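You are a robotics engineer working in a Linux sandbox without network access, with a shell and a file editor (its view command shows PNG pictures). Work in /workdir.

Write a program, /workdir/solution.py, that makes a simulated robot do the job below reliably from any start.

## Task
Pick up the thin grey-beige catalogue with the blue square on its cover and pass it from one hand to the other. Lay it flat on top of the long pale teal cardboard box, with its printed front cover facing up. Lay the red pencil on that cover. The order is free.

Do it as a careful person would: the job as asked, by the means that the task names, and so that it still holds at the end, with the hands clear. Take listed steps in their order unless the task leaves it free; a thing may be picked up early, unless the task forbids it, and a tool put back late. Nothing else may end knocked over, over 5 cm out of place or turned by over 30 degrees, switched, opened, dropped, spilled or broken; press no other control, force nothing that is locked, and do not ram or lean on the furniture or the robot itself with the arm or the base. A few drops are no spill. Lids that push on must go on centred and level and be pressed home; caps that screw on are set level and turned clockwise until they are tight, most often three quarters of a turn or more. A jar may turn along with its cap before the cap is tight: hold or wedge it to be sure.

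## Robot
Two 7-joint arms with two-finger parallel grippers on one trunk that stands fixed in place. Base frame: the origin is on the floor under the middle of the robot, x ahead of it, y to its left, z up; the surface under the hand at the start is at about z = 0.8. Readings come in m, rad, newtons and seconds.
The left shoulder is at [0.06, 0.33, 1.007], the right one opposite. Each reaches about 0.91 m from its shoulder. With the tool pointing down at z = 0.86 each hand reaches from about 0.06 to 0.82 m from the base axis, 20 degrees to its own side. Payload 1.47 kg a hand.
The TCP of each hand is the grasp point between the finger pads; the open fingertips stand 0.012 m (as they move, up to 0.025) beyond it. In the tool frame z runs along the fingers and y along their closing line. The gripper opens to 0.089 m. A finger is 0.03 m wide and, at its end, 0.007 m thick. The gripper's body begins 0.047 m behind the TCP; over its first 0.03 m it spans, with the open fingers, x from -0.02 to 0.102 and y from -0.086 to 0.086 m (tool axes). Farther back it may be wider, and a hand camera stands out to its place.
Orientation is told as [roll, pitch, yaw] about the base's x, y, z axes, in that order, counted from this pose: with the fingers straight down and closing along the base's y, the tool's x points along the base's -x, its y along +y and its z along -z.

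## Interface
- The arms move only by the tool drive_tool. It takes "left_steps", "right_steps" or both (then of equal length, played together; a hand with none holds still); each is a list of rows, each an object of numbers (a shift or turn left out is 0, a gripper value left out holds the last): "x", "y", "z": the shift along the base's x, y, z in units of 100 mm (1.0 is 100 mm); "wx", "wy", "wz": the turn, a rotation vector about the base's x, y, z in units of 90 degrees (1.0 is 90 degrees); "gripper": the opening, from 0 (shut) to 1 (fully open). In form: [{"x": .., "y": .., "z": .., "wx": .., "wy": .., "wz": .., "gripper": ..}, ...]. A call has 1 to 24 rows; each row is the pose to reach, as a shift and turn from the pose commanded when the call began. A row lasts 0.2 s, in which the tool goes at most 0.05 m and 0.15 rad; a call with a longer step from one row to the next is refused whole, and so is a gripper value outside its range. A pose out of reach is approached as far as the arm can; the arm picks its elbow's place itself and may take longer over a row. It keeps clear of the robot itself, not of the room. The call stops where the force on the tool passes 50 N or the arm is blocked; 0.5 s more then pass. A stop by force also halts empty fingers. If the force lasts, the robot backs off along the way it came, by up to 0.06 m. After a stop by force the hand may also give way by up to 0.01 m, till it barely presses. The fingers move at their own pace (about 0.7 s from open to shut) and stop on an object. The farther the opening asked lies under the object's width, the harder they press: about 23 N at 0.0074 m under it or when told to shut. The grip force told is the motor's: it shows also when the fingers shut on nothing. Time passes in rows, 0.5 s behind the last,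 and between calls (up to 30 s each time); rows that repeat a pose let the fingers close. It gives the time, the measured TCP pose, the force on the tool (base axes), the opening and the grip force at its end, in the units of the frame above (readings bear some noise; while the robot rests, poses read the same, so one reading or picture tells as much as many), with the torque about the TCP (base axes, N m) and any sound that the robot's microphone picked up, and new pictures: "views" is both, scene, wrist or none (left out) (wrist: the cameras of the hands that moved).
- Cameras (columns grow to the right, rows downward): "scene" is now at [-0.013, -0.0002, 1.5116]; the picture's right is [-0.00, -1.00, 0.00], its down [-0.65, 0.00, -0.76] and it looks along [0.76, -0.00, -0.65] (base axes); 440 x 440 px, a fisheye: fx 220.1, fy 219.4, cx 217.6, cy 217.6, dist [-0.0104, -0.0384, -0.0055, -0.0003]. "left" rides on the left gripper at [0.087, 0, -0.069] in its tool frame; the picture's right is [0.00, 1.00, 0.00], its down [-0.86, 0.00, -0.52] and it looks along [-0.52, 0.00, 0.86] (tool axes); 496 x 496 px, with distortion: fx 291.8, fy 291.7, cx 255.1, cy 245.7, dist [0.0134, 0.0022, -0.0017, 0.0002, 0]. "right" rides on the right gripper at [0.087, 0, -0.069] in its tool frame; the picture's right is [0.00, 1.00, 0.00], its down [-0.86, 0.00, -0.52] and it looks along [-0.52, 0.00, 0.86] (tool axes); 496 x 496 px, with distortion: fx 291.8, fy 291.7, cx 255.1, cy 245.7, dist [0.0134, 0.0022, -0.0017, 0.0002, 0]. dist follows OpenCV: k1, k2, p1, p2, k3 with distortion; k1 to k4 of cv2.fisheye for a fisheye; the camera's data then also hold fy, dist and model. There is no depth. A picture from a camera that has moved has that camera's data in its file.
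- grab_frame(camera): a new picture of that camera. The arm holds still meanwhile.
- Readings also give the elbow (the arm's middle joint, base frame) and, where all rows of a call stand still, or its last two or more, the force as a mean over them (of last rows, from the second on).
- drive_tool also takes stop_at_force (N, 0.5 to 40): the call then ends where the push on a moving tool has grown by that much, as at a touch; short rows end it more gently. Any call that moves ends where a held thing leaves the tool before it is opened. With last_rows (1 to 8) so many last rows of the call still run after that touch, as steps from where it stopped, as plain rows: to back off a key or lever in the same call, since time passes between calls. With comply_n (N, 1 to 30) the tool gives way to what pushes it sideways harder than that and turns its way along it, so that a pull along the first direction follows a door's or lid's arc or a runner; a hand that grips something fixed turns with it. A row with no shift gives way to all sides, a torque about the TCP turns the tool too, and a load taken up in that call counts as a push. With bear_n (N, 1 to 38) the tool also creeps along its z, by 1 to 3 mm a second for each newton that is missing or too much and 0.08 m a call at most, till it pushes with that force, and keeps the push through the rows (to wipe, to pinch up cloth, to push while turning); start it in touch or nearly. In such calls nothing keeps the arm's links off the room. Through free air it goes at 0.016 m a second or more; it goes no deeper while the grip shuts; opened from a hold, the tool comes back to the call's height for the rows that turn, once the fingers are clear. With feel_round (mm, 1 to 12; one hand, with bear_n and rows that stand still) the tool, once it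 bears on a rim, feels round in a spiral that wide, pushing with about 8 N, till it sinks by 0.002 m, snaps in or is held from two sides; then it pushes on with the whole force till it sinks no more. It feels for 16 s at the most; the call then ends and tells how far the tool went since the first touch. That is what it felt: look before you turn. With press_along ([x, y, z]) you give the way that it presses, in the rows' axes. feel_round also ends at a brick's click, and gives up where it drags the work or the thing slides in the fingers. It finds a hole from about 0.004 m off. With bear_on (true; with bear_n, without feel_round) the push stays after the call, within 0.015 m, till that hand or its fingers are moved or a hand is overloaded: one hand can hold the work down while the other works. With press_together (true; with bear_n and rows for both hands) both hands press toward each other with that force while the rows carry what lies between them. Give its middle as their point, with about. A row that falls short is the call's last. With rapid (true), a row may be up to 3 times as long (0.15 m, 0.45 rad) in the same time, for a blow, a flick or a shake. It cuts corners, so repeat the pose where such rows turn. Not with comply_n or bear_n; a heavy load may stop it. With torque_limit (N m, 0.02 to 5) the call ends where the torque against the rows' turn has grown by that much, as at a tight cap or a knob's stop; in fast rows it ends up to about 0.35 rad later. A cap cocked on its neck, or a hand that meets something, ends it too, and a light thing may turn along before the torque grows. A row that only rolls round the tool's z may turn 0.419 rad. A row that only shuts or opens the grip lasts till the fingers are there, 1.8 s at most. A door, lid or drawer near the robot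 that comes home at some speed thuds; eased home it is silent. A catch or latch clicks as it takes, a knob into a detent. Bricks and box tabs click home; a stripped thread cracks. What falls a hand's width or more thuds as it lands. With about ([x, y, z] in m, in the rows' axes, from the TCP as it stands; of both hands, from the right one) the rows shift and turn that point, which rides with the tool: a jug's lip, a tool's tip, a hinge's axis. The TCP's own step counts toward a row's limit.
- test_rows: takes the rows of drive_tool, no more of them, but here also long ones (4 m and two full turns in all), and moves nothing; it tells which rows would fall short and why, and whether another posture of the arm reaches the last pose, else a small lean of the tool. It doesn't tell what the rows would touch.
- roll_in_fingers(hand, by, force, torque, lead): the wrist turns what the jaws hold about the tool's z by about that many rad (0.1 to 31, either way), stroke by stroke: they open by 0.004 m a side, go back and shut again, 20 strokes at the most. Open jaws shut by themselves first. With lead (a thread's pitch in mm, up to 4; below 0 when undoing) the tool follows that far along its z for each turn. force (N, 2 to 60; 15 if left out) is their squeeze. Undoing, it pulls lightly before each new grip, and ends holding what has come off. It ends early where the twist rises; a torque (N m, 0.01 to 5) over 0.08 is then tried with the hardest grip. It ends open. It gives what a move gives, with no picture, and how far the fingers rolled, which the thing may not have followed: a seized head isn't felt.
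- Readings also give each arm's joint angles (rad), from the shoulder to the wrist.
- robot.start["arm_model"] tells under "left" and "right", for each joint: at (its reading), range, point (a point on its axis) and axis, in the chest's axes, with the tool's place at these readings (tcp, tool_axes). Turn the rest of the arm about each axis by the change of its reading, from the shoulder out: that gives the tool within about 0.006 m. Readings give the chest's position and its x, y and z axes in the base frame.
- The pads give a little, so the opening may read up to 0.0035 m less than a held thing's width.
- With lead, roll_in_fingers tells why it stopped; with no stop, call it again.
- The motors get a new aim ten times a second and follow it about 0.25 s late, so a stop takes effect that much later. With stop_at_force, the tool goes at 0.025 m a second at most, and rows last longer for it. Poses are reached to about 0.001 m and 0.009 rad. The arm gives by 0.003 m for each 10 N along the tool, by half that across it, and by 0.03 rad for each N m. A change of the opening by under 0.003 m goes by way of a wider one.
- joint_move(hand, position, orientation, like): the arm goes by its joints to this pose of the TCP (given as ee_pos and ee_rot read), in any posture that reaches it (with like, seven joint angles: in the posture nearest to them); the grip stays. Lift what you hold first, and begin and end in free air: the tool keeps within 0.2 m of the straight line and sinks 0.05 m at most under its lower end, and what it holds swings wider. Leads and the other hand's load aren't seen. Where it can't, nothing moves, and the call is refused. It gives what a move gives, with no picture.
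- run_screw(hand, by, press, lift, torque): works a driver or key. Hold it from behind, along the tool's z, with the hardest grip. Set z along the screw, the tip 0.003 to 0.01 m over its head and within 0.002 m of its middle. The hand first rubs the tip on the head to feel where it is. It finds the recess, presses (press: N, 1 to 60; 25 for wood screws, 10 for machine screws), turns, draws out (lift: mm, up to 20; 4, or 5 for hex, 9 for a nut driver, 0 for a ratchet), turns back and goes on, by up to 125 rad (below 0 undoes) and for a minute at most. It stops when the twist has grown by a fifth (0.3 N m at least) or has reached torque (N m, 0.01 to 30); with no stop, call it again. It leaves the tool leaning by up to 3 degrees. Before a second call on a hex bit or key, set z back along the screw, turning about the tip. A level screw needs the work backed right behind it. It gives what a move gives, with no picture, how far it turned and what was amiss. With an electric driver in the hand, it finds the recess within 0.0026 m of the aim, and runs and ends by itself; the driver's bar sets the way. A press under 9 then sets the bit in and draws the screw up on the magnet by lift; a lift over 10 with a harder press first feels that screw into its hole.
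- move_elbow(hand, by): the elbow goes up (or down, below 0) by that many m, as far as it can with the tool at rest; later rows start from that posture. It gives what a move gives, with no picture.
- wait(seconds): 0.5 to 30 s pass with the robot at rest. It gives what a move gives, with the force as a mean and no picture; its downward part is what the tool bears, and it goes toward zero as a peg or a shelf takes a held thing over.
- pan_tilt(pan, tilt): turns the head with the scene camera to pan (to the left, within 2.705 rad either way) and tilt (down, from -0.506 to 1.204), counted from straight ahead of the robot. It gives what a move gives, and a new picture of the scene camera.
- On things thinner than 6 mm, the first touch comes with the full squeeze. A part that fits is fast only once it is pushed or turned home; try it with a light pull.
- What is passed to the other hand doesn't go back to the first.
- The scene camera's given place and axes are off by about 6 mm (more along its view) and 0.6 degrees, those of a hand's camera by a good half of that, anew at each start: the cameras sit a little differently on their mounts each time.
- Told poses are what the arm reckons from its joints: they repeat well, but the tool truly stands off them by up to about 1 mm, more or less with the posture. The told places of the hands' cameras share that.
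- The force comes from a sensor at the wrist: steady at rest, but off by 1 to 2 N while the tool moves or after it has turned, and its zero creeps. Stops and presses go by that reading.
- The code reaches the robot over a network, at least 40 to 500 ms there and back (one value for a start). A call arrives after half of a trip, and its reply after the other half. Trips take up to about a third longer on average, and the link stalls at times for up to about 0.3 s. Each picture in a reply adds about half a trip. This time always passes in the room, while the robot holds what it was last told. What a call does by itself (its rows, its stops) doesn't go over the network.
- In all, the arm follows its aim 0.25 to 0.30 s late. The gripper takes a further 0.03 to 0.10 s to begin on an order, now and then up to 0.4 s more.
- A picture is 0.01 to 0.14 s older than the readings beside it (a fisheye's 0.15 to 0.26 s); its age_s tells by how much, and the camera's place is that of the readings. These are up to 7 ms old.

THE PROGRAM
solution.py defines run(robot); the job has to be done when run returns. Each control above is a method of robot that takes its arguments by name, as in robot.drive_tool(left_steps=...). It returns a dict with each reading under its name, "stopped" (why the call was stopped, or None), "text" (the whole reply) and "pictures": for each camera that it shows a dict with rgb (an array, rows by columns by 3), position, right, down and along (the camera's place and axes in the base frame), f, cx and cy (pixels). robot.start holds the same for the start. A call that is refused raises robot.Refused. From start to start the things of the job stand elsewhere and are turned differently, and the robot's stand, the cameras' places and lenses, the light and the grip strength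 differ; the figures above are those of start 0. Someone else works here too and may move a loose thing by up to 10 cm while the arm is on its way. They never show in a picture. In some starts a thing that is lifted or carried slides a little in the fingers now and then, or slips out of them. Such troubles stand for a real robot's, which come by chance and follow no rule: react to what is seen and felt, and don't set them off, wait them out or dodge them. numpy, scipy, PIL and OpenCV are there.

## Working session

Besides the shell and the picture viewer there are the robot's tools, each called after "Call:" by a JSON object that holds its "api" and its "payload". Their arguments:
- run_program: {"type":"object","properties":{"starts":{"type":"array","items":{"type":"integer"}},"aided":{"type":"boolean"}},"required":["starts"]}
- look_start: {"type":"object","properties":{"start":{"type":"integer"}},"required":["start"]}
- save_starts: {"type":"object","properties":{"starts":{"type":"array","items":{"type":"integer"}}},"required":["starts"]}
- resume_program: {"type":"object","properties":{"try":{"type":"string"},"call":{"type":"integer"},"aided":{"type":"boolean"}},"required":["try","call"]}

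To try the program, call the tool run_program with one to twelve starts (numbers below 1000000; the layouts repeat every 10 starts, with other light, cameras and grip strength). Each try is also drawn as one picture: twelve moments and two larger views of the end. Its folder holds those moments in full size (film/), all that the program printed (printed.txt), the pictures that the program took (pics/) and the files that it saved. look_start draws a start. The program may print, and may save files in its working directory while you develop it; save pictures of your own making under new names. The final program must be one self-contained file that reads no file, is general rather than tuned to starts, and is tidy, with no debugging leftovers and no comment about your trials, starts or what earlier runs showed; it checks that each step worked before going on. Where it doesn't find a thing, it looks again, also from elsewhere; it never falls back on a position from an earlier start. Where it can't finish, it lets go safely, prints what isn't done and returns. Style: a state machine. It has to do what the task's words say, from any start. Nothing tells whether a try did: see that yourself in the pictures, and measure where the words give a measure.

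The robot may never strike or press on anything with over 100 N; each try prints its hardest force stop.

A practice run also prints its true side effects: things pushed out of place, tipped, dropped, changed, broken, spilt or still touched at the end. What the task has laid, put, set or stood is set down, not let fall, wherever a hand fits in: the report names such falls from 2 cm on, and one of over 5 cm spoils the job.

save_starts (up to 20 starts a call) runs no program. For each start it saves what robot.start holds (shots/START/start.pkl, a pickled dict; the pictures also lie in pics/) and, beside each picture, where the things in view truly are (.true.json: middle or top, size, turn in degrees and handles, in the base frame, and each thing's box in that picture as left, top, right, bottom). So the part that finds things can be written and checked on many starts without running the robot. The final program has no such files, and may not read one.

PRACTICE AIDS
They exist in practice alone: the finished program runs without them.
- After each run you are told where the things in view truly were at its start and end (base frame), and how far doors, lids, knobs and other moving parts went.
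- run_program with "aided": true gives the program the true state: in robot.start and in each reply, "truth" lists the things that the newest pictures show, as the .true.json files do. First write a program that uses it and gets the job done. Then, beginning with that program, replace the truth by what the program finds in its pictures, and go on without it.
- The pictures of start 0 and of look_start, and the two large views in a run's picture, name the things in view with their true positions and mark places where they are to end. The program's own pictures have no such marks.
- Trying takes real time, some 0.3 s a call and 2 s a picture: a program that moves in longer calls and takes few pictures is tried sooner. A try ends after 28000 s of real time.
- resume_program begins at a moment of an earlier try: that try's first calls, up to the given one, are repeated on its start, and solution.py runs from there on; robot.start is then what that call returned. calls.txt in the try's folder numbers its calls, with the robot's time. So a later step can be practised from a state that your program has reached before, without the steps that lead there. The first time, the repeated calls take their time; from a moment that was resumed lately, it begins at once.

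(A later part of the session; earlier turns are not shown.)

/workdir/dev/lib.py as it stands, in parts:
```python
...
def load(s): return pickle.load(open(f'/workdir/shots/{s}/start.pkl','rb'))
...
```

View /workdir/pics/a.png

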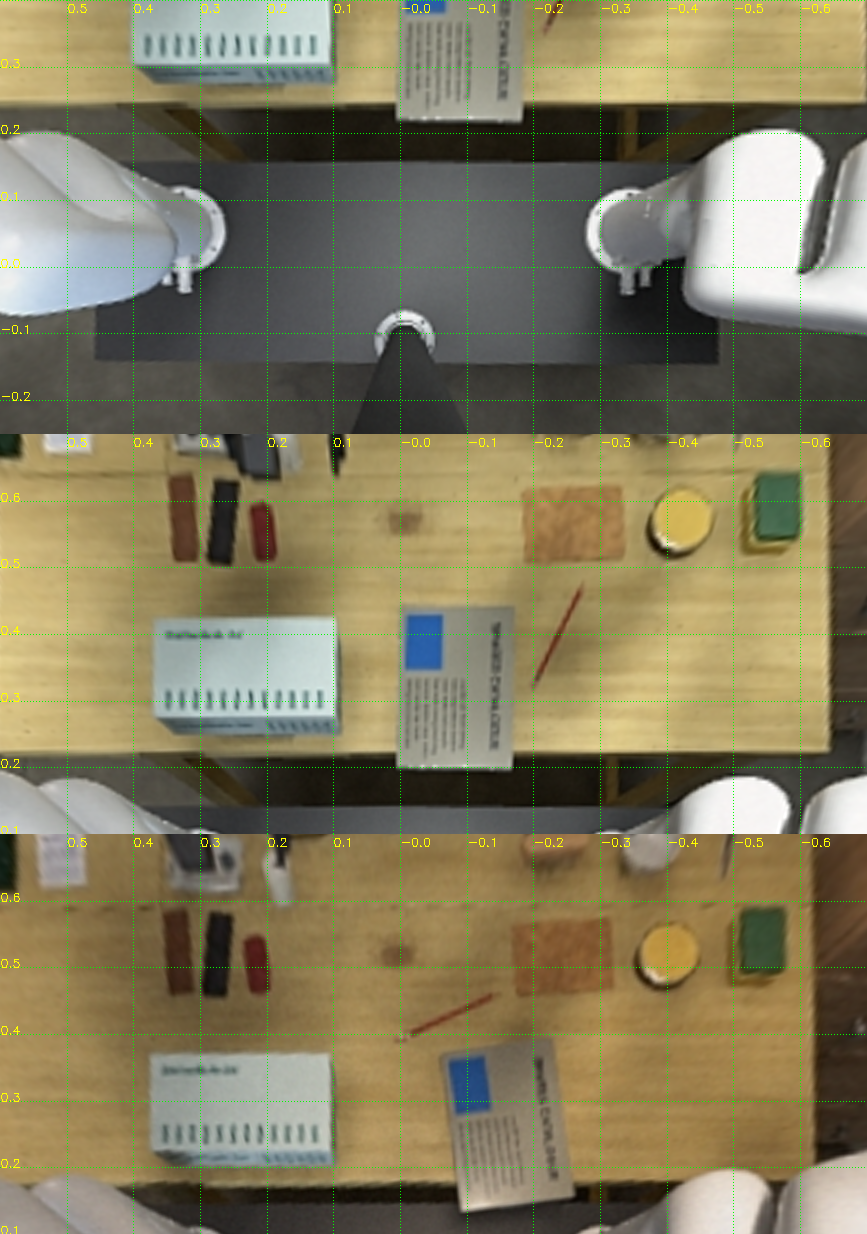

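```bash
cd /workdir/dev; cat > kin.py <<'EOF'
import numpy as np
from scipy.spatial.transform import Rotation as Rot
def rodr(a,t):
    K=np.array([[0,-a[2],a[1]],[a[2],0,-a[0]],[-a[1],a[0],0]]); return np.eye(3)+np.sin(t)*K+(1-np.cos(t))*K@K
class Arm:
    def __init__(s,start,hand):
        m=start['arm_model'][hand]; c=np.array(start['chest position'])
        s.at=np.array(m['at']); s.rng=np.array(m['range']); s.pt=np.array(m['point'])+c
        s.ax=np.array(m['axis']); s.ax/=np.linalg.norm(s.ax,axis=1)[:,None]
        s.tcp=np.array(m['tcp'])+c; s.R=Rot.from_matrix(np.array(m['tool_axes']).T).as_matrix(); s.hand=hand
    def fk(s,q):
        R=np.eye(3);t=np.zeros(3);P=[];A=[]
        for i in range(7):
            P.append(R@s.pt[i]+t);A.append(R@s.ax[i])
            r=rodr(s.ax[i],q[i]-s.at[i]); t=t+R@(s.pt[i]-r@s.pt[i]); R=R@r
        return R@s.tcp+t,R@s.R,np.array(P),np.array(A)
    def ik(s,p,R,q,it=60):
        q=np.array(q,float)
        for _ in range(it):
            x,r,P,A=s.fk(q)
            e=np.r_[p-x,0.3*Rot.from_matrix(R@r.T).as_rotvec()]
            if np.linalg.norm(e)<1e-4: return q
            J=np.vstack([np.cross(A,x-P).T,0.3*A.T])
            d=J.T@np.linalg.solve(J@J.T+1e-4*np.eye(6),e)
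            d*=min(1,0.4/np.abs(d).max())
            q=np.clip(q+d,s.rng[:,0]+0.03,s.rng[:,1]-0.03)
        return None
def level(phi,cam,pitch=0):
    z=np.array([np.cos(phi)*np.cos(pitch),np.sin(phi)*np.cos(pitch),-np.sin(pitch)])
    x=cam*np.array([-np.sin(phi),np.cos(phi),0])
    return np.column_stack([x,np.cross(z,x),z])
def segd(a,b,c,d):
    t=np.linspace(0,1,12)[:,None]; U=a+t*(b-a); v=d-c
    k=np.clip((U-c)@v/(v@v+1e-12),0,1)[:,None]
    return np.linalg.norm(U-c-k*v,axis=1).min()
def clear(arm,q,edge):
    x,R,P,A=arm.fk(q)
    fl=P[6]; back=fl-0.097*R[:,2]
    f0=P[4]+A[4]*0.34*np.sign(A[4]@(P[3]-P[4]))
    caps={'up':(P[1],P[3],0.065),'fore':(f0,P[4],0.05),'wr':(P[4],back,0.045),'hand':(back,x-0.06*R[:,2],0.045),'cam':(x+0.087*R[:,0]-0.069*R[:,2],fl,0.02)}
    sg=1 if arm.hand=='left' else -1
    obs={'pole':(np.array([-0.1,0,0.74]),np.array([-0.1,0,1.5]),0.035),'own':(np.array([0.06,0.33*sg,0.74]),np.array([0.06,0.33*sg,1.0]),0.065),'oth':(np.array([0.06,-0.33*sg,0.74]),np.array([0.06,-0.33*sg,1.0]),0.07)}
    out=[]
    for n,(a,b,r) in caps.items():
        for m,(c,d,r2) in obs.items():
            if n=='up' and m=='own': continue
            out.append((segd(a,b,c,d)-r-r2,n+'-'+m))
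        if n not in('hand','cam'):
            out.append((min(a[2],b[2])-r-0.80,n+'-z'))
    return min(out)
EOF
cat > t1.py <<'EOF'
from lib import *; from kin import *
st=load(2); rs=np.random.RandomState(0)
np.set_printoptions(precision=2,suppress=True,linewidth=200)
for hand,p,phis in [('left',(0.2,-0.08,0.805),[15,0,-20,-40,-60,-80]),('right',(0.2,-0.08,0.805),[0,20,40,60,80]),('left',(0.35,0.0,0.92),[-45,-90]),('right',(0.35,-0.22,0.92),[45,90]),('right',(0.32,0.08,0.87),[60,90]),('left',(0.32,0.36,0.87),[-90])]:
    arm=Arm(st,hand)
    for phi in phis:
        for cam in (1,-1):
            best=[]
            for k in range(40):
                q0=arm.at+rs.randn(7)*np.array([.8,.6,1,.6,1.5,.5,2]); q0=np.clip(q0,arm.rng[:,0],arm.rng[:,1])
                q=arm.ik(np.array(p),level(np.radians(phi),cam),q0)
                if q is None or q[5]<0: continue
                c=clear(arm,q,0.23)
                best.append((min(c[0],0.03)-0.004*np.linalg.norm(q-arm.at),c,q))
            if best:
                b=max(best,key=lambda t:t[0]); print(hand,p,phi,cam,len(best),'%.3f'%b[1][0],b[1][1],b[2],arm.fk(b[2])[2][3])
            else: print(hand,p,phi,cam,'none')
EOF
time python3 t1.py
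```

```text
left (0.2, -0.08, 0.805) 15 1 36 -0.040 wr-z [ 1.96  0.86 -0.18  1.9  -1.03  1.66 -1.98] [-0.03  0.09  1.16]
left (0.2, -0.08, 0.805) 15 -1 20 -0.040 wr-z [ 1.87  0.85 -0.08  1.89 -1.08  1.71  1.19] [-0.01  0.09  1.16]
left (0.2, -0.08, 0.805) 0 1 32 -0.040 wr-z [ 1.61  0.76  0.24  2.12 -1.41  1.78 -1.81] [0.04 0.09 1.18]
left (0.2, -0.08, 0.805) 0 -1 17 -0.040 wr-z [ 1.85  0.74 -0.01  2.12 -1.31  1.64  1.3 ] [-0.    0.1   1.19]
left (0.2, -0.08, 0.805) -20 1 33 -0.040 wr-z [ 1.67  0.64  0.17  2.4  -1.7   1.66 -1.69] [0.03 0.12 1.21]
left (0.2, -0.08, 0.805) -20 -1 24 -0.040 wr-z [ 0.26 -1.93  2.18  2.5   0.6   0.43  0.1 ] [-0.21  0.36  0.88]
left (0.2, -0.08, 0.805) -40 1 24 -0.040 wr-z [ 1.47  0.58  0.26  2.65 -2.15  1.73 -1.59] [0.07 0.13 1.22]
left (0.2, -0.08, 0.805) -40 -1 10 -0.040 wr-z [-0.04  1.71  0.8   2.7   2.47  2.07  0.19] [0.35 0.3  0.93]
left (0.2, -0.08, 0.805) -60 1 24 -0.040 wr-z [ 1.81  0.56 -0.22  2.8  -2.56  1.68 -1.36] [0.02 0.13 1.23]
left (0.2, -0.08, 0.805) -60 -1 7 -0.040 wr-z [0.25 0.91 0.73 2.83 2.88 1.86 0.92] [0.3  0.23 1.16]
left (0.2, -0.08, 0.805) -80 1 30 -0.040 wr-z [ 0.13  0.73  0.61  2.78  2.43  1.5  -2.04] [0.28 0.27 1.2 ]
left (0.2, -0.08, 0.805) -80 -1 8 -0.040 wr-z [0.09 0.75 0.64 2.77 2.42 1.47 1.08] [0.29 0.28 1.19]
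right (0.2, -0.08, 0.805) 0 1 17 -0.040 wr-z [ 2.58  0.66 -0.53  2.62 -0.99  1.27  1.46] [-0.11 -0.19  1.21]
right (0.2, -0.08, 0.805) 0 -1 22 -0.040 wr-z [ 2.18  0.58 -0.19  2.6  -1.12  1.47 -1.59] [-0.05 -0.16  1.22]
right (0.2, -0.08, 0.805) 20 1 16 -0.040 wr-z [ 2.35  0.56 -0.24  2.8  -1.37  1.4   1.75] [-0.07 -0.18  1.23]
right (0.2, -0.08, 0.805) 20 -1 22 -0.040 wr-z [ 2.24  0.55 -0.15  2.8  -1.39  1.46 -1.38] [-0.06 -0.17  1.23]
right (0.2, -0.08, 0.805) 40 1 6 -0.040 wr-z [ 0.67 -1.37  2.46  3.07 -0.63  0.26  1.51] [-0.19 -0.49  1.03]
right (0.2, -0.08, 0.805) 40 -1 18 -0.040 wr-z [ 2.14  0.61 -0.02  2.97 -1.71  1.62 -1.13] [-0.05 -0.15  1.22]
right (0.2, -0.08, 0.805) 60 1 none
right (0.2, -0.08, 0.805) 60 -1 6 -0.070 hand-own [ 2.12  0.87 -0.06  3.07 -1.99  1.92 -0.84] [-0.07 -0.11  1.16]
right (0.2, -0.08, 0.805) 80 1 6 -0.040 wr-z [ 1.97 -0.99 -2.43  2.98  1.42  0.8   1.11] [ 0.19 -0.56  1.14]
right (0.2, -0.08, 0.805) 80 -1 20 -0.040 wr-z [ 1.73 -1.17 -2.37  3.    1.25  0.54 -1.95] [ 0.14 -0.61  1.09]
left (0.35, 0.0, 0.92) -45 1 5 0.070 fore-own [ 0.7  -0.1   0.22  2.96 -2.99  1.29 -1.59] [0.07 0.31 1.3 ]
left (0.35, 0.0, 0.92) -45 -1 9 0.037 fore-z [-0.17 -1.79  2.    2.81 -2.76  0.65 -3.02] [-0.21  0.24  0.92]
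left (0.35, 0.0, 0.92) -90 1 31 0.075 wr-z [ 0.54  0.14 -0.24  2.67  1.87  1.5  -1.24] [0.15 0.29 1.29]
left (0.35, 0.0, 0.92) -90 -1 20 0.060 fore-z [ 1.89 -1.72 -1.97  2.77 -0.54  0.03 -3.02] [0.19 0.59 0.94]
right (0.35, -0.22, 0.92) 45 1 none
right (0.35, -0.22, 0.92) 45 -1 none
right (0.35, -0.22, 0.92) 90 1 35 0.027 fore-z [ 0.97 -1.85 -1.93  2.69 -0.5   1.03 -3.02] [-0.06 -0.59  0.91]
right (0.35, -0.22, 0.92) 90 -1 29 0.075 wr-z [ 1.32 -0.68 -1.83  2.66  0.78  1.22 -0.95] [ 0.06 -0.53  1.23]
right (0.32, 0.08, 0.87) 60 1 5 0.025 wr-z [ 3.02 -0.47 -2.21  2.76  2.87  1.39  1.24] [ 0.22 -0.31  1.25]
right (0.32, 0.08, 0.87) 60 -1 11 0.025 wr-z [ 2.12  0.51 -0.97  2.78 -2.99  1.44 -1.17] [ 0.01 -0.16  1.25]
right (0.32, 0.08, 0.87) 90 1 12 0.025 wr-z [ 2.48 -0.99 -1.94  2.51  1.88  0.69  1.41] [ 0.29 -0.45  1.15]
right (0.32, 0.08, 0.87) 90 -1 25 0.025 wr-z [ 0.96  0.37 -0.36  2.6   2.2   1.56 -1.34] [ 0.16 -0.22  1.26]
left (0.32, 0.36, 0.87) -90 1 21 0.025 wr-z [-0.24  0.59 -0.61  2.29  0.87  2.04 -1.53] [0.25 0.41 1.23]
left (0.32, 0.36, 0.87) -90 -1 4 0.025 wr-z [ 0.08  0.81 -0.95  2.26  0.95  2.27  1.44] [0.3  0.35 1.19]
real	0m18.833s
user	0m18.718s
sys	0m0.089s
```

```bash
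cd /workdir/dev; cat > base.py <<'EOF'
import numpy as np
from scipy.spatial.transform import Rotation as Rot
np.set_printoptions(precision=3,suppress=True,linewidth=200)
R0=np.diag([-1.,1,-1])
def level(phi,cam,pitch=0):
    z=np.array([np.cos(phi)*np.cos(pitch),np.sin(phi)*np.cos(pitch),-np.sin(pitch)])
    x=cam*np.array([-np.sin(phi),np.cos(phi),0])
    return np.column_stack([x,np.cross(z,x),z])
def down(yaw): return Rot.from_euler('z',yaw).as_matrix()@R0
def rpy(R): return [float(v) for v in Rot.from_matrix(R@R0).as_euler('xyz')]
class B:
    def __init__(s,robot):
        s.r=robot; s.last=robot.start; s.cmd={h:s.pose(h) for h in('left','right')}
    def pose(s,h): return np.array(s.last[h+'_ee_pos']),Rot.from_euler('xyz',s.last[h+'_ee_rot']).as_matrix()@R0
    def show(s,h,tag=''):
        d=s.last
        print(tag,h,'t',d['clock'],'p',d[h+'_ee_pos'],d[h+'_ee_rot'],'q',d[h+'_joint angles'],'el',d[h+'_elbow'],'F',d[h+'_contact_force'],'T',d[h+'_ft_torque'],'w',d[h+'_gripper_width'],d[h+'_grasp_force'],'STOP:%s'%d['stopped'] if d['stopped'] else '')
    def row(s,dp,rv,g=None):
        r=dict(zip(['x','y','z','wx','wy','wz'],[float(v) for v in np.r_[dp*10,rv/(np.pi/2)]]))
        if g is not None: r['gripper']=float(g)
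        return r
    def move(s,h,p,R=None,g=None,step=0.04,turn=0.12,tag='',**kw):
        p0,Ra=s.cmd[h]; R=Ra if R is None else R; p=np.array(p,float)
        rv=Rot.from_matrix(R@Ra.T).as_rotvec(); n=max(1,int(np.ceil(max(np.linalg.norm(p-p0)/step,np.linalg.norm(rv)/turn))))
        dp=(p-p0)/n; rv=rv/n
        while n:
            k=min(n,24); n-=k
            s.last=s.r.drive_tool(**{h+'_steps':[s.row(dp*(i+1),rv*(i+1),g) for i in range(k)]},**kw)
            s.show(h,tag)
            if s.last['stopped']: print(s.last['text'][:600]); s.cmd[h]=s.pose(h); return False
        s.cmd[h]=(p,R); return True
    def grip(s,h,g,**kw):
        s.last=s.r.drive_tool(**{h+'_steps':[{'gripper':float(g)}]},**kw); s.show(h,'grip')
    def test(s,h,poses,g=None):
        p0,Ra=s.cmd[h]
        r=s.r.test_rows(**{h+'_steps':[s.row(np.array(p)-p0,Rot.from_matrix(R@Ra.T).as_rotvec(),g) for p,R in poses]})
        return r
    def jm(s,h,p,R,like=None):
        kw={} if like is None else {'like':[float(v) for v in like]}
        s.last=s.r.joint_move(hand=h,position=[float(v) for v in p],orientation=rpy(R),**kw); s.cmd[h]=(np.array(p,float),R); s.show(h,'jm')
EOF
cat > e.py <<'EOF'
def run(robot):
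    b=B(robot); print(robot.start['truth'][:3])
    b.move('left',[0.35,0.35,1.1])
    r=robot.pan_tilt(pan=0,tilt=1.15)
    R=level(0,-1)
    print(b.test('right',[([0.22,-0.12,0.92],R)]))
    b.move('right',[0.22,-0.12,0.92],R,g=0.45,views='both')
    print(b.last['text'])
    for g in (1,0.45,0.3):
        print(g,b.test('right',[([0.2,-0.12,z],R) for z in (0.85,0.83,0.82,0.81,0.8,0.79,0.78,0.77)],g=g)['text'])
    b.move('right',[0.185,-0.12,0.92],R)
    b.move('right',[0.185,-0.12,0.8055],R,step=0.02,views='both')
    print(b.last['text'])
    for phi in (-60,-40,-20,20,40):
        print(phi,b.test('right',[([0.185,-0.12,0.8055],level(np.radians(phi),-1))])['text'])
EOF
cat base.py e.py > ../solution.py
```

```text
(no output)
```

Call:
{"api": "run_program", "payload": {"starts": [0], "aided": true}}

```text
start 0: the program ran to its end; ended at 11 s after 14 calls; force stops 0; side effects: none; picture: runs/002_start0/film.png
truly, at the start (base frame, m): spares catalogue middle [0.367, -0.104, 0.805], turned 165.0 degrees; buttonhole kit box lid middle [0.37, 0.22, 0.834], turned -90.0 degrees; pencil middle [0.457, -0.324, 0.804], turned -69.0 degrees; leather panel middle [0.62, -0.25, 0.801], turned -87.0 degrees; leather wax tin middle [0.61, -0.4, 0.811], turned -90.0 degrees; nail brush middle [0.77, -0.23, 0.817], turned -85.0 degrees; sponge middle [0.62, -0.53, 0.816]; leather tab middle [0.61, 0.215, 0.801], turned -83.0 degrees; dip dish middle [0.77, -0.37, 0.815], turned -90.0 degrees; leather strap middle [0.625, 0.275, 0.801], turned -95.0 degrees; heavy thread spool middle [0.72, 0.175, 0.822], turned -90.0 degrees; leather strap middle [0.63, 0.335, 0.801], turned -86.0 degrees
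truly, at the end (base frame, m): spares catalogue middle [0.367, -0.104, 0.805], turned 165.0 degrees; buttonhole kit box lid middle [0.37, 0.22, 0.834], turned -90.0 degrees; pencil middle [0.457, -0.324, 0.804], turned -69.0 degrees; buttonhole kit box middle [0.37, 0.22, 0.829], turned -90.0 degrees; leather strap middle [0.63, 0.335, 0.801], turned -86.0 degrees; leather strap middle [0.625, 0.275, 0.801], turned -95.0 degrees; leather tab middle [0.61, 0.215, 0.801], turned -83.0 degrees
 row 4, 5, 6, 7, 8 (row 4: the arm would meet the robot's body; short by 0.005 m and 0.0 rad; no clear posture reaches the last pose from here)
0.3 right hand would fall short: row 4, 5, 6, 7, 8 (row 4: the arm would meet the robot's body; short by 0.005 m and 0.0 rad; no clear posture reaches the last pose from here)
 right t 9.3 p [0.184, -0.1196, 0.9194] [-1.567, 0.002, 1.576] q [1.857, 0.005, 0.284, 2.847, -1.025, 1.724, -1.819] el [0.0309, -0.285, 1.3] F [-0.1, 0.2, 0.2] T [0.04, 0.04, -0.1] w 0.0395 0.0 
 right t 11.1 p [0.1851, -0.119, 0.8138] [-1.573, 0.0, 1.571] q [1.878, 0.531, 0.185, 2.676, -1.1, 1.63, -1.478] el [-0.0071, -0.1489, 1.2341] F [0.2, 0.1, -0.3] T [0.03, -0.03, -0.09] w 0.0395 0.0 
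clock: 11.1
left_ee_pos: [0.3505, 0.3494, 1.1002]
left_ee_rot: [0.0, 0.0, 0.0]
left_contact_force: [0.0, -0.3, 0.0]
left_ft_torque: [0.05, 0.0, -0.01]
left_gripper_width: 0.0889
left_grasp_force: 0.1
left_joint angles: [0.66, -0.733, -0.459, 2.199, -0.302, 1.62, -2.85]
left_elbow: [-0.053, 0.4471, 1.2559]
right_ee_pos: [0.1851, -0.119, 0.8138]
right_ee_rot: [-1.573, 0.0, 1.571]
right_contact_force: [0.2, 0.1, -0.3]
right_ft_torque: [0.03, -0.03, -0.09]
right_gripper_width: 0.0395
right_grasp_force: 0.0
right_joint angles: [1.878, 0.531, 0.185, 2.676, -1.1, 1.63, -1.478]
right_elbow: [-0.0071, -0.1489, 1.2341]
right hand out of reach, approached as far as the arm can: row 6 (row 6: the arm would meet the robot's body; short by 0.008 m and 0.0 rad)
right joints allow a turn about the tool's z of: [0.524, -1.571]
chest position: [-0.0, 0.0001, 1.0069]
chest axes: [[1.0, 0.0, 0.0], [0.0, 1.0, 0.0], [0.0, 0.0, 1.0]]
head pan, tilt: [0.002, 1.15]
-60 right hand would fall short: row 1 (row 1: the arm would meet the robot's body; short by 0.0 m and 1.03 rad; another posture of the arm reaches the last pose)
-40 right hand would fall short: row 1 (row 1: the arm would meet the robot's body; short by 0.0 m and 0.698 rad; another posture of the arm reaches the last pose)
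-20 right hand would fall short: row 1 (row 1: the arm would meet the robot's body; short by 0.0 m and 0.332 rad; no clear posture reaches the last pose from here; it does with the tool turned by [0.0, 0.0, -0.262] rad about the base axes)
20 every row is in reach
40 right hand would fall short: row 1 (row 1: the arm would meet the robot's body; short by 0.0 m and 0.14 rad; no clear posture reaches the last pose from here; it does with the tool turned by [0.0, 0.0, -0.262] rad about the base axes)
```

```bash
cd /workdir; cut -c1-420 runs/002_start0/printed.txt | grep -v '^left_\|^right_\|^chest' | head -30; ls runs/002_start0 runs/002_start0/*/; cat runs/002_start0/calls.txt | cut -c1-200
```

```text
[{'name': 'spares catalogue', 'centre': [0.367, -0.104, 0.805], 'size': [0.24, 0.17, 0.011], 'yaw': 165.0, 'tilt': 0, 'foot_top_z': [0.8, 0.811]}, {'name': 'buttonhole kit box lid', 'centre': [0.37, 0.22, 0.834], 'size': [0.25, 0.135, 0.058], 'yaw': -90.0, 'tilt': 0, 'foot_top_z': [0.805, 0.863]}, {'name': 'pencil', 'centre': [0.457, -0.324, 0.804], 'size': [0.172, 0.008, 0.008], 'yaw': -69.0, 'tilt': 0, 'foot_top_z'
 left t 2.8 p [0.3498, 0.3496, 1.1001] [0.0, 0.0, 0.0] q [0.658, -0.735, -0.457, 2.201, -0.302, 1.62, -2.848] el [-0.0542, 0.447, 1.256] F [0.1, -0.2, 0.0] T [0.03, 0.01, 0.0] w 0.0889 0.0 
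{'stopped': None, 'text': 'every row is in reach', 'every row is in reach': '', 'truth': [{'name': 'spares catalogue', 'centre': [0.367, -0.104, 0.805], 'size': [0.24, 0.17, 0.011], 'yaw': 165.0, 'tilt': 0, 'foot_top_z': [0.8, 0.811]}, {'name': 'buttonhole kit box lid', 'centre': [0.37, 0.22, 0.834], 'size': [0.25, 0.135, 0.058], 'yaw': -90.0, 'tilt': 0, 'foot_top_z': [0.805, 0.863]}, {'name': 'pencil', 'centre': [0.
 right t 8.4 p [0.2193, -0.1193, 0.9198] [-1.571, 0.002, 1.574] q [1.794, -0.038, 0.206, 2.902, -1.157, 1.677, -1.829] el [0.0408, -0.2929, 1.302] F [0.0, -0.3, -0.3] T [0.03, -0.04, -0.06] w 0.0395 0.2 
clock: 8.4
right joints allow a turn about the tool's z of: [4.887, -1.222]
head pan, tilt: [0.002, 1.15]
1 right hand would fall short: row 4, 5, 6, 7, 8 (row 4: the arm would meet the robot's body; short by 0.005 m and 0.0 rad; no clear posture reaches the last pose from here)
0.45 right hand would fall short: row 4, 5, 6, 7, 8 (row 4: the arm would meet the robot's body; short by 0.005 m and 0.0 rad; no clear posture reaches the last pose from here)
0.3 right hand would fall short: row 4, 5, 6, 7, 8 (row 4: the arm would meet the robot's body; short by 0.005 m and 0.0 rad; no clear posture reaches the last pose from here)
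 right t 9.3 p [0.184, -0.1196, 0.9194] [-1.567, 0.002, 1.576] q [1.857, 0.005, 0.284, 2.847, -1.025, 1.724, -1.819] el [0.0309, -0.285, 1.3] F [-0.1, 0.2, 0.2] T [0.04, 0.04, -0.1] w 0.0395 0.0 
 right t 11.1 p [0.1851, -0.119, 0.8138] [-1.573, 0.0, 1.571] q [1.878, 0.531, 0.185, 2.676, -1.1, 1.63, -1.478] el [-0.0071, -0.1489, 1.2341] F [0.2, 0.1, -0.3] T [0.03, -0.03, -0.09] w 0.0395 0.0 
clock: 11.1
right hand out of reach, approached as far as the arm can: row 6 (row 6: the arm would meet the robot's body; short by 0.008 m and 0.0 rad)
right joints allow a turn about the tool's z of: [0.524, -1.571]
head pan, tilt: [0.002, 1.15]
-60 right hand would fall short: row 1 (row 1: the arm would meet the robot's body; short by 0.0 m and 1.03 rad; another posture of the arm reaches the last pose)
-40 right hand would fall short: row 1 (row 1: the arm would meet the robot's body; short by 0.0 m and 0.698 rad; another posture of the arm reaches the last pose)
-20 right hand would fall short: row 1 (row 1: the arm would meet the robot's body; short by 0.0 m and 0.332 rad; no clear posture reaches the last pose from here; it does with the tool turned by [0.0, 0.0, -0.262] rad about the base axes)
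20 every row is in reach
40 right hand would fall short: row 1 (row 1: the arm would meet the robot's body; short by 0.0 m and 0.14 rad; no clear posture reaches the last pose from here; it does with the tool turned by [0.0, 0.0, -0.262] rad about the base axes)
runs/002_start0:
calls.txt
film
film.png
pics
printed.txt
solution.py

runs/002_start0/film/:
00_0s.png
01_0s.png
02_4s.png
03_4s.png
04_4s.png
05_8s.png
06_8s.png
07_11s.png
08_11s.png
09_11s.png
10_11s.png
11_11s.png

runs/002_start0/pics/:
000_left.json
000_left.png
000_right.json
000_right.png
000_scene.json
000_scene.png
002_scene.json
002_scene.png
004_right.json
004_right.png
004_scene.json
004_scene.png
009_right.json
009_right.png
009_scene.json
009_scene.png
1 2.8 s drive_tool
2 4.1 s pan_tilt
3 4.2 s test_rows
4 8.4 s drive_tool
5 8.5 s test_rows
6 8.5 s test_rows
7 8.6 s test_rows
8 9.3 s drive_tool
9 11.1 s drive_tool
10 11.2 s test_rows
11 11.3 s test_rows
12 11.3 s test_rows
13 11.4 s test_rows
14 11.4 s test_rows
```

View /workdir/runs/002_start0/film.png

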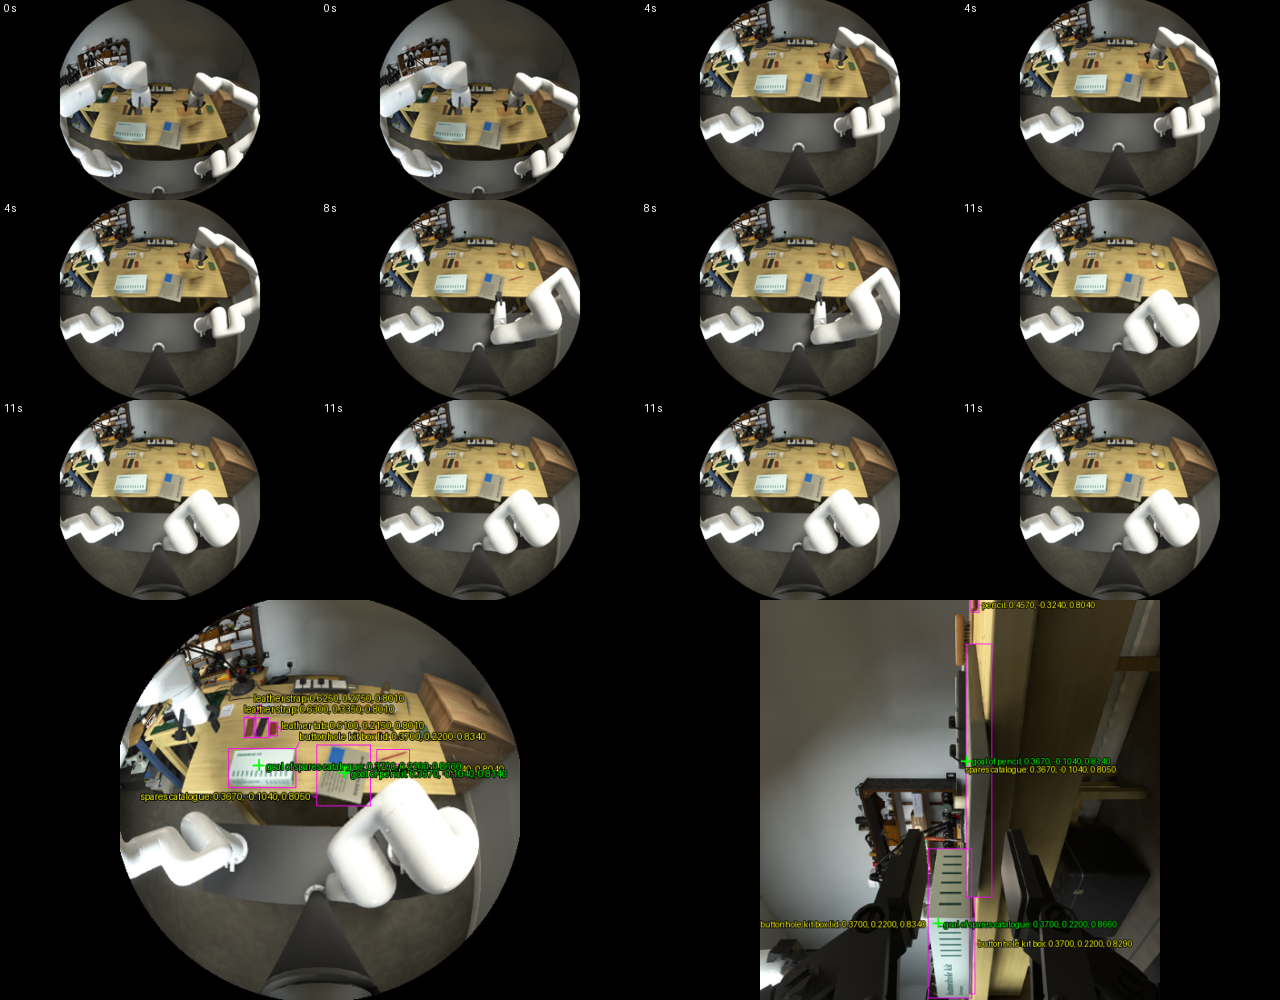

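```bash
cd /workdir/dev; cat > e.py <<'EOF'
def cat(b):
    for t in b.last['truth']:
        if 'catal' in t['name']: print('   CAT',t)
def run(robot):
    b=B(robot)
    b.move('left',[0.35,0.35,1.1])
    r=robot.pan_tilt(pan=0,tilt=1.15)
    R=level(0,-1)
    b.move('right',[0.19,-0.10,0.88],R,g=0.45)
    for g in (0.9,0.2,0.45):
        b.grip('right',g)
        for pitch in (0,3,6,10):
            print(g,pitch,b.test('right',[([0.19,-0.10,z],level(0,-1,np.radians(pitch))) for z in np.arange(0.84,0.76,-0.004)])['text'][27:150])
    phi=np.radians(-15); u=np.array([np.cos(phi),np.sin(phi),0]); v=np.array([-np.sin(phi),np.cos(phi),0])
    c=np.array([0.367,-0.104,0.81]); e=c-0.12*u-0.03*v
    R=level(0,-1,np.radians(3))
    print(e)
    b.move('right',[e[0]-0.045,e[1],0.81],R,step=0.02,views='both')
    b.move('right',[e[0]+0.008,e[1],0.81],R,step=0.01,stop_at_force=4,views='both'); cat(b)
    b.grip('right',0,views='both'); cat(b)
    p=b.cmd['right'][0]
    b.move('right',p+[0,0,0.06],level(0,-1),step=0.01,views='both'); cat(b)
    b.last=robot.wait(seconds=2); b.show('right')
    b.move('right',p+[0.06,0.03,0.1],level(0,-1),step=0.03,views='both'); cat(b)
    b.last=robot.wait(seconds=20); b.show('right')
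    b.move('right',p+[0.06,0.03,0.1],level(0,-1),step=0.03,views='both'); cat(b)
EOF
cat base.py e.py > ../solution.py
```

```text
(no output)
```

Call:
{"api": "run_program", "payload": {"starts": [0], "aided": true}}

```text
start 0: the program ran to its end; ended at 45 s after 26 calls; force stops 0; side effects: catalogue is still touched; picture: runs/003_start0/film.png
truly, at the start (base frame, m): spares catalogue middle [0.367, -0.104, 0.805], turned 165.0 degrees; buttonhole kit box lid middle [0.37, 0.22, 0.834], turned -90.0 degrees; pencil middle [0.457, -0.324, 0.804], turned -69.0 degrees; leather panel middle [0.62, -0.25, 0.801], turned -87.0 degrees; leather wax tin middle [0.61, -0.4, 0.811], turned -90.0 degrees; nail brush middle [0.77, -0.23, 0.817], turned -85.0 degrees; sponge middle [0.62, -0.53, 0.816]; leather tab middle [0.61, 0.215, 0.801], turned -83.0 degrees; dip dish middle [0.77, -0.37, 0.815], turned -90.0 degrees; leather strap middle [0.625, 0.275, 0.801], turned -95.0 degrees; heavy thread spool middle [0.72, 0.175, 0.822], turned -90.0 degrees; leather strap middle [0.63, 0.335, 0.801], turned -86.0 degrees
truly, at the end (base frame, m): spares catalogue middle [0.428, -0.074, 0.911], turned 165.0 degrees; buttonhole kit box lid middle [0.37, 0.22, 0.834], turned -90.0 degrees; buttonhole kit box middle [0.37, 0.22, 0.829], turned -90.0 degrees; leather panel middle [0.62, -0.25, 0.801], turned -87.0 degrees; leather strap middle [0.63, 0.335, 0.801], turned -86.0 degrees; leather strap middle [0.625, 0.275, 0.801], turned -95.0 degrees; leather tab middle [0.61, 0.215, 0.801], turned -83.0 degrees
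12, 13, 14, 15, 16, 17, 18, 19, 20 (row 11: the arm would meet the robot's body; short by 0.004 m and 0.0 rad; no
[ 0.243 -0.102  0.81 ]
 right t 13.6 p [0.1976, -0.1019, 0.812] [-1.52, 0.002, 1.567] q [1.869, 0.478, 0.117, 2.677, -1.164, 1.566, -1.539] el [0.0009, -0.1589, 1.2428] F [-0.4, -0.2, 0.1] T [0.02, 0.02, -0.05] w 0.0399 0.2 
 right t 16.4 p [0.2507, -0.1021, 0.8119] [-1.52, 0.002, 1.567] q [1.77, 0.461, 0.017, 2.73, -1.354, 1.517, -1.524] el [0.0239, -0.1568, 1.2461] F [0.3, 0.2, -0.2] T [0.0, -0.03, -0.03] w 0.0399 0.1 
   CAT {'name': 'spares catalogue', 'centre': [0.367, -0.104, 0.805], 'size': [0.24, 0.17, 0.011], 'yaw': 165.0, 'tilt': 0, 'foot_top_z': [0.8, 0.811]}
grip right t 17.6 p [0.2507, -0.1022, 0.812] [-1.529, -0.002, 1.567] q [1.773, 0.471, 0.017, 2.724, -1.351, 1.525, -1.515] el [0.0227, -0.154, 1.2441] F [0.0, 0.3, -0.1] T [0.14, -0.33, -0.05] w 0.011 23.4 
   CAT {'name': 'spares catalogue', 'centre': [0.368, -0.104, 0.809], 'size': [0.24, 0.17, 0.011], 'yaw': 165.0, 'tilt': 1, 'foot_top_z': [0.8, 0.818]}
 right t 19.7 p [0.251, -0.1021, 0.8717] [-1.578, 0.0, 1.567] q [1.777, 0.236, 0.042, 2.812, -1.325, 1.611, -1.66] el [0.033, -0.213, 1.2802] F [0.0, -0.1, -3.7] T [0.0, 0.32, 0.0] w 0.0106 23.3 
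   CAT {'name': 'spares catalogue', 'centre': [0.368, -0.104, 0.871], 'size': [0.24, 0.17, 0.011], 'yaw': 165.0, 'tilt': 0, 'foot_top_z': [0.865, 0.878]}
 right t 22.3 p [0.2509, -0.102, 0.8714] [-1.578, 0.0, 1.567] q [1.777, 0.237, 0.042, 2.81, -1.325, 1.609, -1.66] el [0.0331, -0.2129, 1.279] F [0.3, -0.3, -3.5] T [0.01, 0.34, 0.04] w 0.0106 22.7 
 right t 23.4 p [0.3108, -0.0716, 0.9122] [-1.575, 0.001, 1.569] q [1.635, 0.077, -0.08, 2.801, -1.583, 1.564, -1.836] el [0.059, -0.2551, 1.295] F [0.3, 0.0, -3.4] T [0.01, 0.34, 0.01] w 0.011 23.3 
   CAT {'name': 'spares catalogue', 'centre': [0.428, -0.073, 0.911], 'size': [0.24, 0.17, 0.011], 'yaw': 165.0, 'tilt': 1, 'foot_top_z': [0.904, 0.918]}
 right t 44.1 p [0.3112, -0.0719, 0.9121] [-1.575, 0.0, 1.57] q [1.635, 0.077, -0.08, 2.801, -1.585, 1.564, -1.834] el [0.059, -0.2551, 1.295] F [0.4, 0.1, -3.0] T [0.0, 0.41, -0.02] w 0.011 22.9 
 right t 44.8 p [0.3112, -0.0719, 0.9121] [-1.575, 0.0, 1.57] q [1.635, 0.077, -0.08, 2.801, -1.585, 1.564, -1.834] el [0.059, -0.2551, 1.295] F [0.3, 0.1, -3.1] T [0.0, 0.41, -0.02] w 0.011 22.7 
   CAT {'name': 'spares catalogue', 'centre': [0.428, -0.074, 0.911], 'size': [0.24, 0.17, 0.011], 'yaw': 165.0, 'tilt': 1, 'foot_top_z': [0.904, 0.918]}
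```

```bash
cd /workdir; grep '^0\.' runs/003_start0/printed.txt | cut -c1-30; cd dev; cat > mont.py <<'EOF'
import sys,cv2,numpy as np
# mont.py run cols size name name ...
import glob
run=glob.glob('/workdir/runs/%s*'%sys.argv[1])[0]; cols=int(sys.argv[2]); sz=int(sys.argv[3])
ims=[]
for n in sys.argv[4:]:
    for f in sorted(glob.glob(f'{run}/pics/{n}.png') or glob.glob(f'{run}/{n}.png')):
        im=cv2.resize(cv2.imread(f),(sz,sz),interpolation=cv2.INTER_CUBIC); cv2.putText(im,f.split('/')[-1][:-4],(3,15),0,0.5,(0,255,255)); ims.append(im)
while len(ims)%cols: ims.append(0*ims[0])
cv2.imwrite('/workdir/pics/m.png',np.vstack([np.hstack(ims[i:i+cols]) for i in range(0,len(ims),cols)]))
EOF
ls ../runs/003_start0/pics/*.png | xargs -n1 basename | tr '\n' ' '; python3 mont.py 003 3 440 020_right 021_right 022_right 021_scene 022_scene 024_scene
```

```text
0.9 0 : row 5, 6, 7, 8, 9, 10,
0.9 3 : row 5, 6, 7, 8, 9, 10,
0.9 6 : row 7, 8, 9, 10, 11, 1
0.9 10 : row 8, 9, 10, 11, 12,
0.2 0 : row 10, 11, 12, 13, 14
0.2 3 : row 12, 13, 14, 15, 16
0.2 6 : row 11, 12, 13, 14, 15
0.2 10 : row 13, 14, 15, 16, 1
0.45 0 : row 8, 9, 10, 11, 12,
0.45 3 : row 9, 10, 11, 12, 13
0.45 6 : row 10, 11, 12, 13, 1
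0.45 10 : row 11, 12, 13, 14, 
000_left.png 000_right.png 000_scene.png 002_scene.png 020_right.png 020_scene.png 021_right.png 021_scene.png 022_right.png 022_scene.png 023_right.png 023_scene.png 025_right.png 025_scene.png 028_right.png 028_scene.png 
```

View /workdir/pics/m.png

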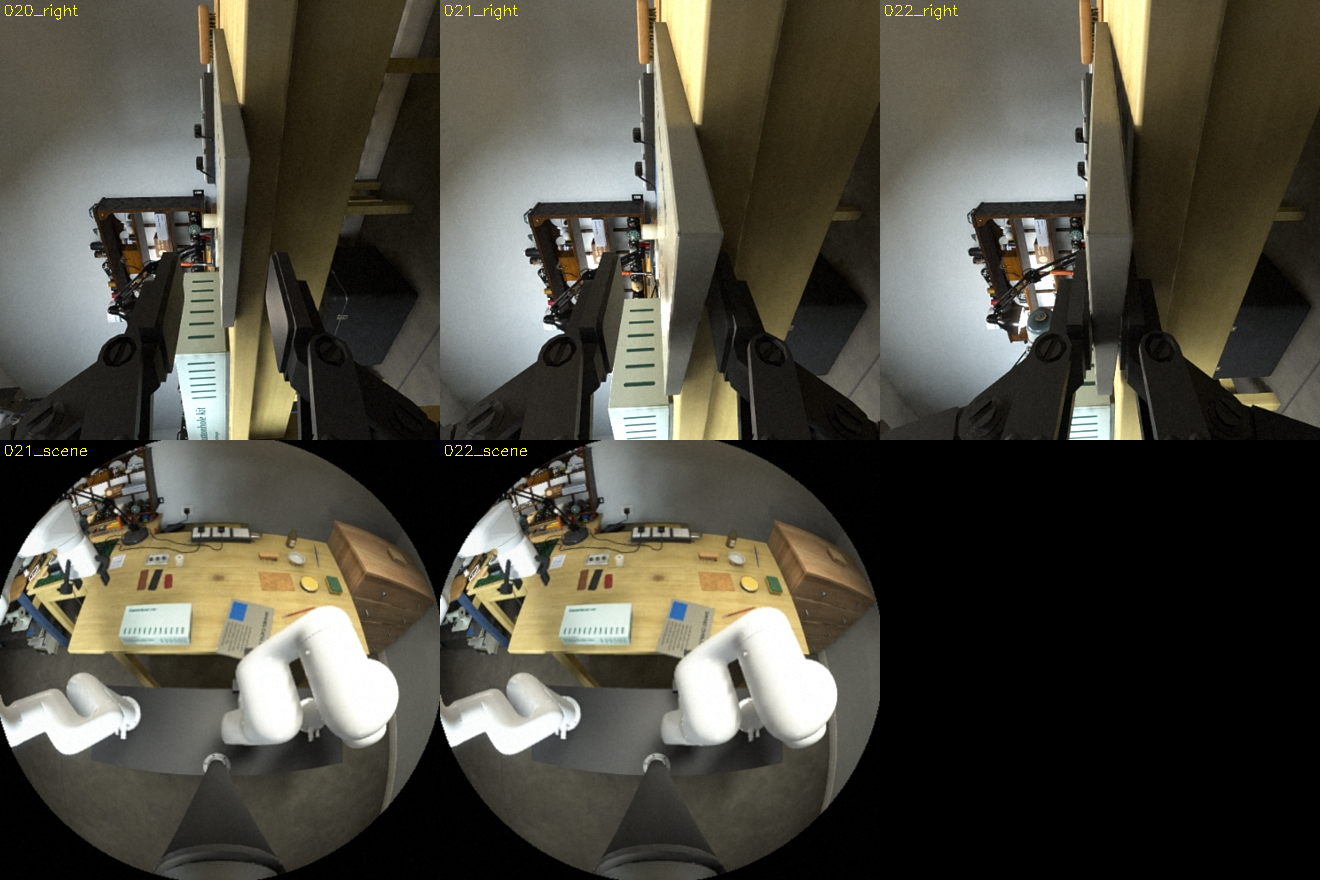

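```bash
cd /workdir/dev; cat > e.py <<'EOF'
import re
def short(t):
    if 'every row' in t: return [],''
    m=re.search(r'row ([\d, ]+) \(row \d+: ([^;]*)',t)
    return [int(v) for v in m.group(1).split(',')],m.group(2)
def run(robot):
    b=B(robot); D=np.radians
    b.move('left',[0.35,0.5,1.1])
    r=robot.pan_tilt(pan=0,tilt=1.15)
    b.move('right',[0.25,-0.10,0.95],level(0,-1),g=0.13)
    for c in [(0.3,-0.1),(0.35,-0.1),(0.35,0),(0.4,-0.1),(0.4,0),(0.35,0.1),(0.4,0.1),(0.45,0.0),(0.45,0.1),(0.35,0.2),(0.4,0.2)]:
        ph=np.arange(0,96,5)
        rows=[(np.r_[np.array(c)-0.11*np.array([np.cos(D(f)),np.sin(D(f))]),0.95],level(D(f),-1)) for f in ph]
        l,why=short(b.test('right',rows)['text'])
        print('R com',c,'fail',[int(ph[i-1]) for i in l][:4],why)
    for x in (0.11,0.15,0.2,0.25):
      for y in (-0.25,-0.2,-0.15,-0.1,-0.05,0,0.05,0.1):
        ok=[]
        for f in range(-50,61,10):
            l,why=short(b.test('right',[((0.25,-0.1,0.87),level(D(f/2),-1,D(4))),((x,y,0.87),level(D(f),-1,D(4))),((x,y,0.808),level(D(f),-1,D(4)))])['text'])
            ok.append('%4d'%f if 3 not in l else '   .')
        print('pick',x,y,''.join(ok))
    b.move('right',[0.22,-0.15,0.95],level(0,-1))
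    b.jm('left',[0.35,0.15,0.97],level(D(-90),1),like=[0.3,0.1,-0.3,2.5,1.5,1.6,-1.4])
    b.grip('left',0.45,views='both')
    for c in [(0.3,0.0),(0.35,0),(0.4,0),(0.35,0.1),(0.4,0.1),(0.35,0.2),(0.4,0.2)]:
      for ph in (np.arange(-90,-181,-10),np.arange(-90,0,10)):
        rows=[(np.r_[np.array(c)-0.17*np.array([np.cos(D(f)),np.sin(D(f))]),0.95],level(D(f),1)) for f in ph]
        l,why=short(b.test('left',rows)['text'])
        print('L com',c,'fail',[int(ph[i-1]) for i in l][:4],why)
    for c in [(0.27,0.22),(0.27,0.32),(0.37,0.22),(0.32,0.12)]:
      for ph in (np.arange(-90,-141,-10),np.arange(-90,-30,10)):
        rows=[(np.r_[np.array(c)-0.2*np.array([np.cos(D(f)),np.sin(D(f))]),0.868],level(D(f),1)) for f in ph]
        l,why=short(b.test('left',rows)['text'])
        print('L place',c,'fail',[int(ph[i-1]) for i in l][:4],why)
EOF
cat base.py e.py > ../solution.py
```

```text
(no output)
```

Call:
{"api": "run_program", "payload": {"starts": [0]}}

```text
start 0: the program ran to its end; ended at 32 s after 423 calls; force stops 0; side effects: none; picture: runs/004_start0/film.png
truly, at the start (base frame, m): spares catalogue middle [0.367, -0.104, 0.805], turned 165.0 degrees; buttonhole kit box lid middle [0.37, 0.22, 0.834], turned -90.0 degrees; pencil middle [0.457, -0.324, 0.804], turned -69.0 degrees; leather panel middle [0.62, -0.25, 0.801], turned -87.0 degrees; leather wax tin middle [0.61, -0.4, 0.811], turned -90.0 degrees; nail brush middle [0.77, -0.23, 0.817], turned -85.0 degrees; sponge middle [0.62, -0.53, 0.816]; leather tab middle [0.61, 0.215, 0.801], turned -83.0 degrees; dip dish middle [0.77, -0.37, 0.815], turned -90.0 degrees; leather strap middle [0.625, 0.275, 0.801], turned -95.0 degrees; heavy thread spool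 middle [0.72, 0.175, 0.822], turned -90.0 degrees; leather strap middle [0.63, 0.335, 0.801], turned -86.0 degrees
truly, at the end (base frame, m): spares catalogue middle [0.367, -0.104, 0.805], turned 165.0 degrees; buttonhole kit box lid middle [0.37, 0.22, 0.834], turned -90.0 degrees; pencil middle [0.457, -0.324, 0.804], turned -69.0 degrees; buttonhole kit box middle [0.37, 0.22, 0.829], turned -90.0 degrees; leather tab middle [0.61, 0.215, 0.801], turned -83.0 degrees; leather strap middle [0.625, 0.275, 0.801], turned -95.0 degrees; leather strap middle [0.63, 0.335, 0.801], turned -86.0 degrees; heavy thread spool middle [0.72, 0.175, 0.822], turned -90.0 degrees; leather panel middle [0.62, -0.25, 0.801], turned -87.0 degrees
  60
pick 0.25 -0.25  -50 -40   .   . -10   .   .   .   .   .   .   .
pick 0.25 -0.2  -50 -40 -30 -20 -10   0   .   .   .   .   .   .
pick 0.25 -0.15  -50 -40 -30 -20 -10   0  10   .   .   .   .   .
pick 0.25 -0.1  -50 -40 -30 -20 -10   0  10  20  30   .   .   .
pick 0.25 -0.05  -50 -40 -30 -20 -10   0  10  20  30  40   .   .
pick 0.25 0  -50 -40 -30 -20 -10   0  10  20  30  40  50   .
pick 0.25 0.05    . -40 -30 -20 -10   0  10  20  30  40  50  60
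pick 0.25 0.1    .   .   . -20 -10   0  10  20  30  40  50  60
 right t 27.1 p [0.22, -0.1496, 0.95] [-1.571, 0.002, 1.576] q [1.906, -0.304, 0.192, 3.025, -1.077, 1.724, -1.963] el [0.0629, -0.37, 1.302] F [0.2, -0.2, -0.1] T [0.03, -0.01, -0.05] w 0.0122 0.0 
jm left t 30.1 p [0.3503, 0.15, 0.9698] [1.573, 0.002, 3.142] q [0.052, -0.065, -0.307, 2.714, 1.337, 1.674, -1.093] el [0.092, 0.3439, 1.3029] F [0.0, -0.1, -0.1] T [0.01, 0.0, 0.01] w 0.0889 0.1 
grip left t 31.3 p [0.3504, 0.1501, 0.97] [1.573, 0.002, -3.141] q [0.052, -0.066, -0.307, 2.714, 1.337, 1.674, -1.093] el [0.092, 0.3439, 1.3029] F [0.1, -0.2, -0.1] T [0.01, -0.01, 0.0] w 0.0399 0.1 
L com (0.3, 0.0) fail [-170, -180] the arm is stretched
L com (0.3, 0.0) fail [-80, -70, -60, -50] the arm would meet the robot's body
L com (0.35, 0) fail [-160, -170, -180] the arm is stretched
L com (0.35, 0) fail [-70, -60, -50, -40] the arm would meet the robot's body
L com (0.4, 0) fail [-150, -160, -170, -180] the arm is stretched
L com (0.4, 0) fail [-60, -50, -40, -30] the arm would meet the robot's body
L com (0.35, 0.1) fail [-160, -170, -180] the arm is stretched
L com (0.35, 0.1) fail [-60, -50, -40, -30] the arm would meet the robot's body
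L com (0.4, 0.1) fail [-150, -160, -170, -180] the arm is stretched
L com (0.4, 0.1) fail [-60, -50, -40, -30] the arm would meet the robot's body
L com (0.35, 0.2) fail [-160, -170, -180] the arm is stretched
L com (0.35, 0.2) fail [-40, -30, -20, -10] the arm would meet the robot's body
L com (0.4, 0.2) fail [-150, -160, -170, -180] the arm is stretched
L com (0.4, 0.2) fail [-40, -30, -20, -10] the arm would meet the robot's body
L place (0.27, 0.22) fail [] 
L place (0.27, 0.22) fail [-40] the arm would meet the robot's body
L place (0.27, 0.32) fail [] 
L place (0.27, 0.32) fail [] 
L place (0.37, 0.22) fail [-140] the arm is stretched
L place (0.37, 0.22) fail [-40] the arm would meet the robot's body
L place (0.32, 0.12) fail [] 
L place (0.32, 0.12) fail [-60, -50, -40] the arm would meet the robot's body
```

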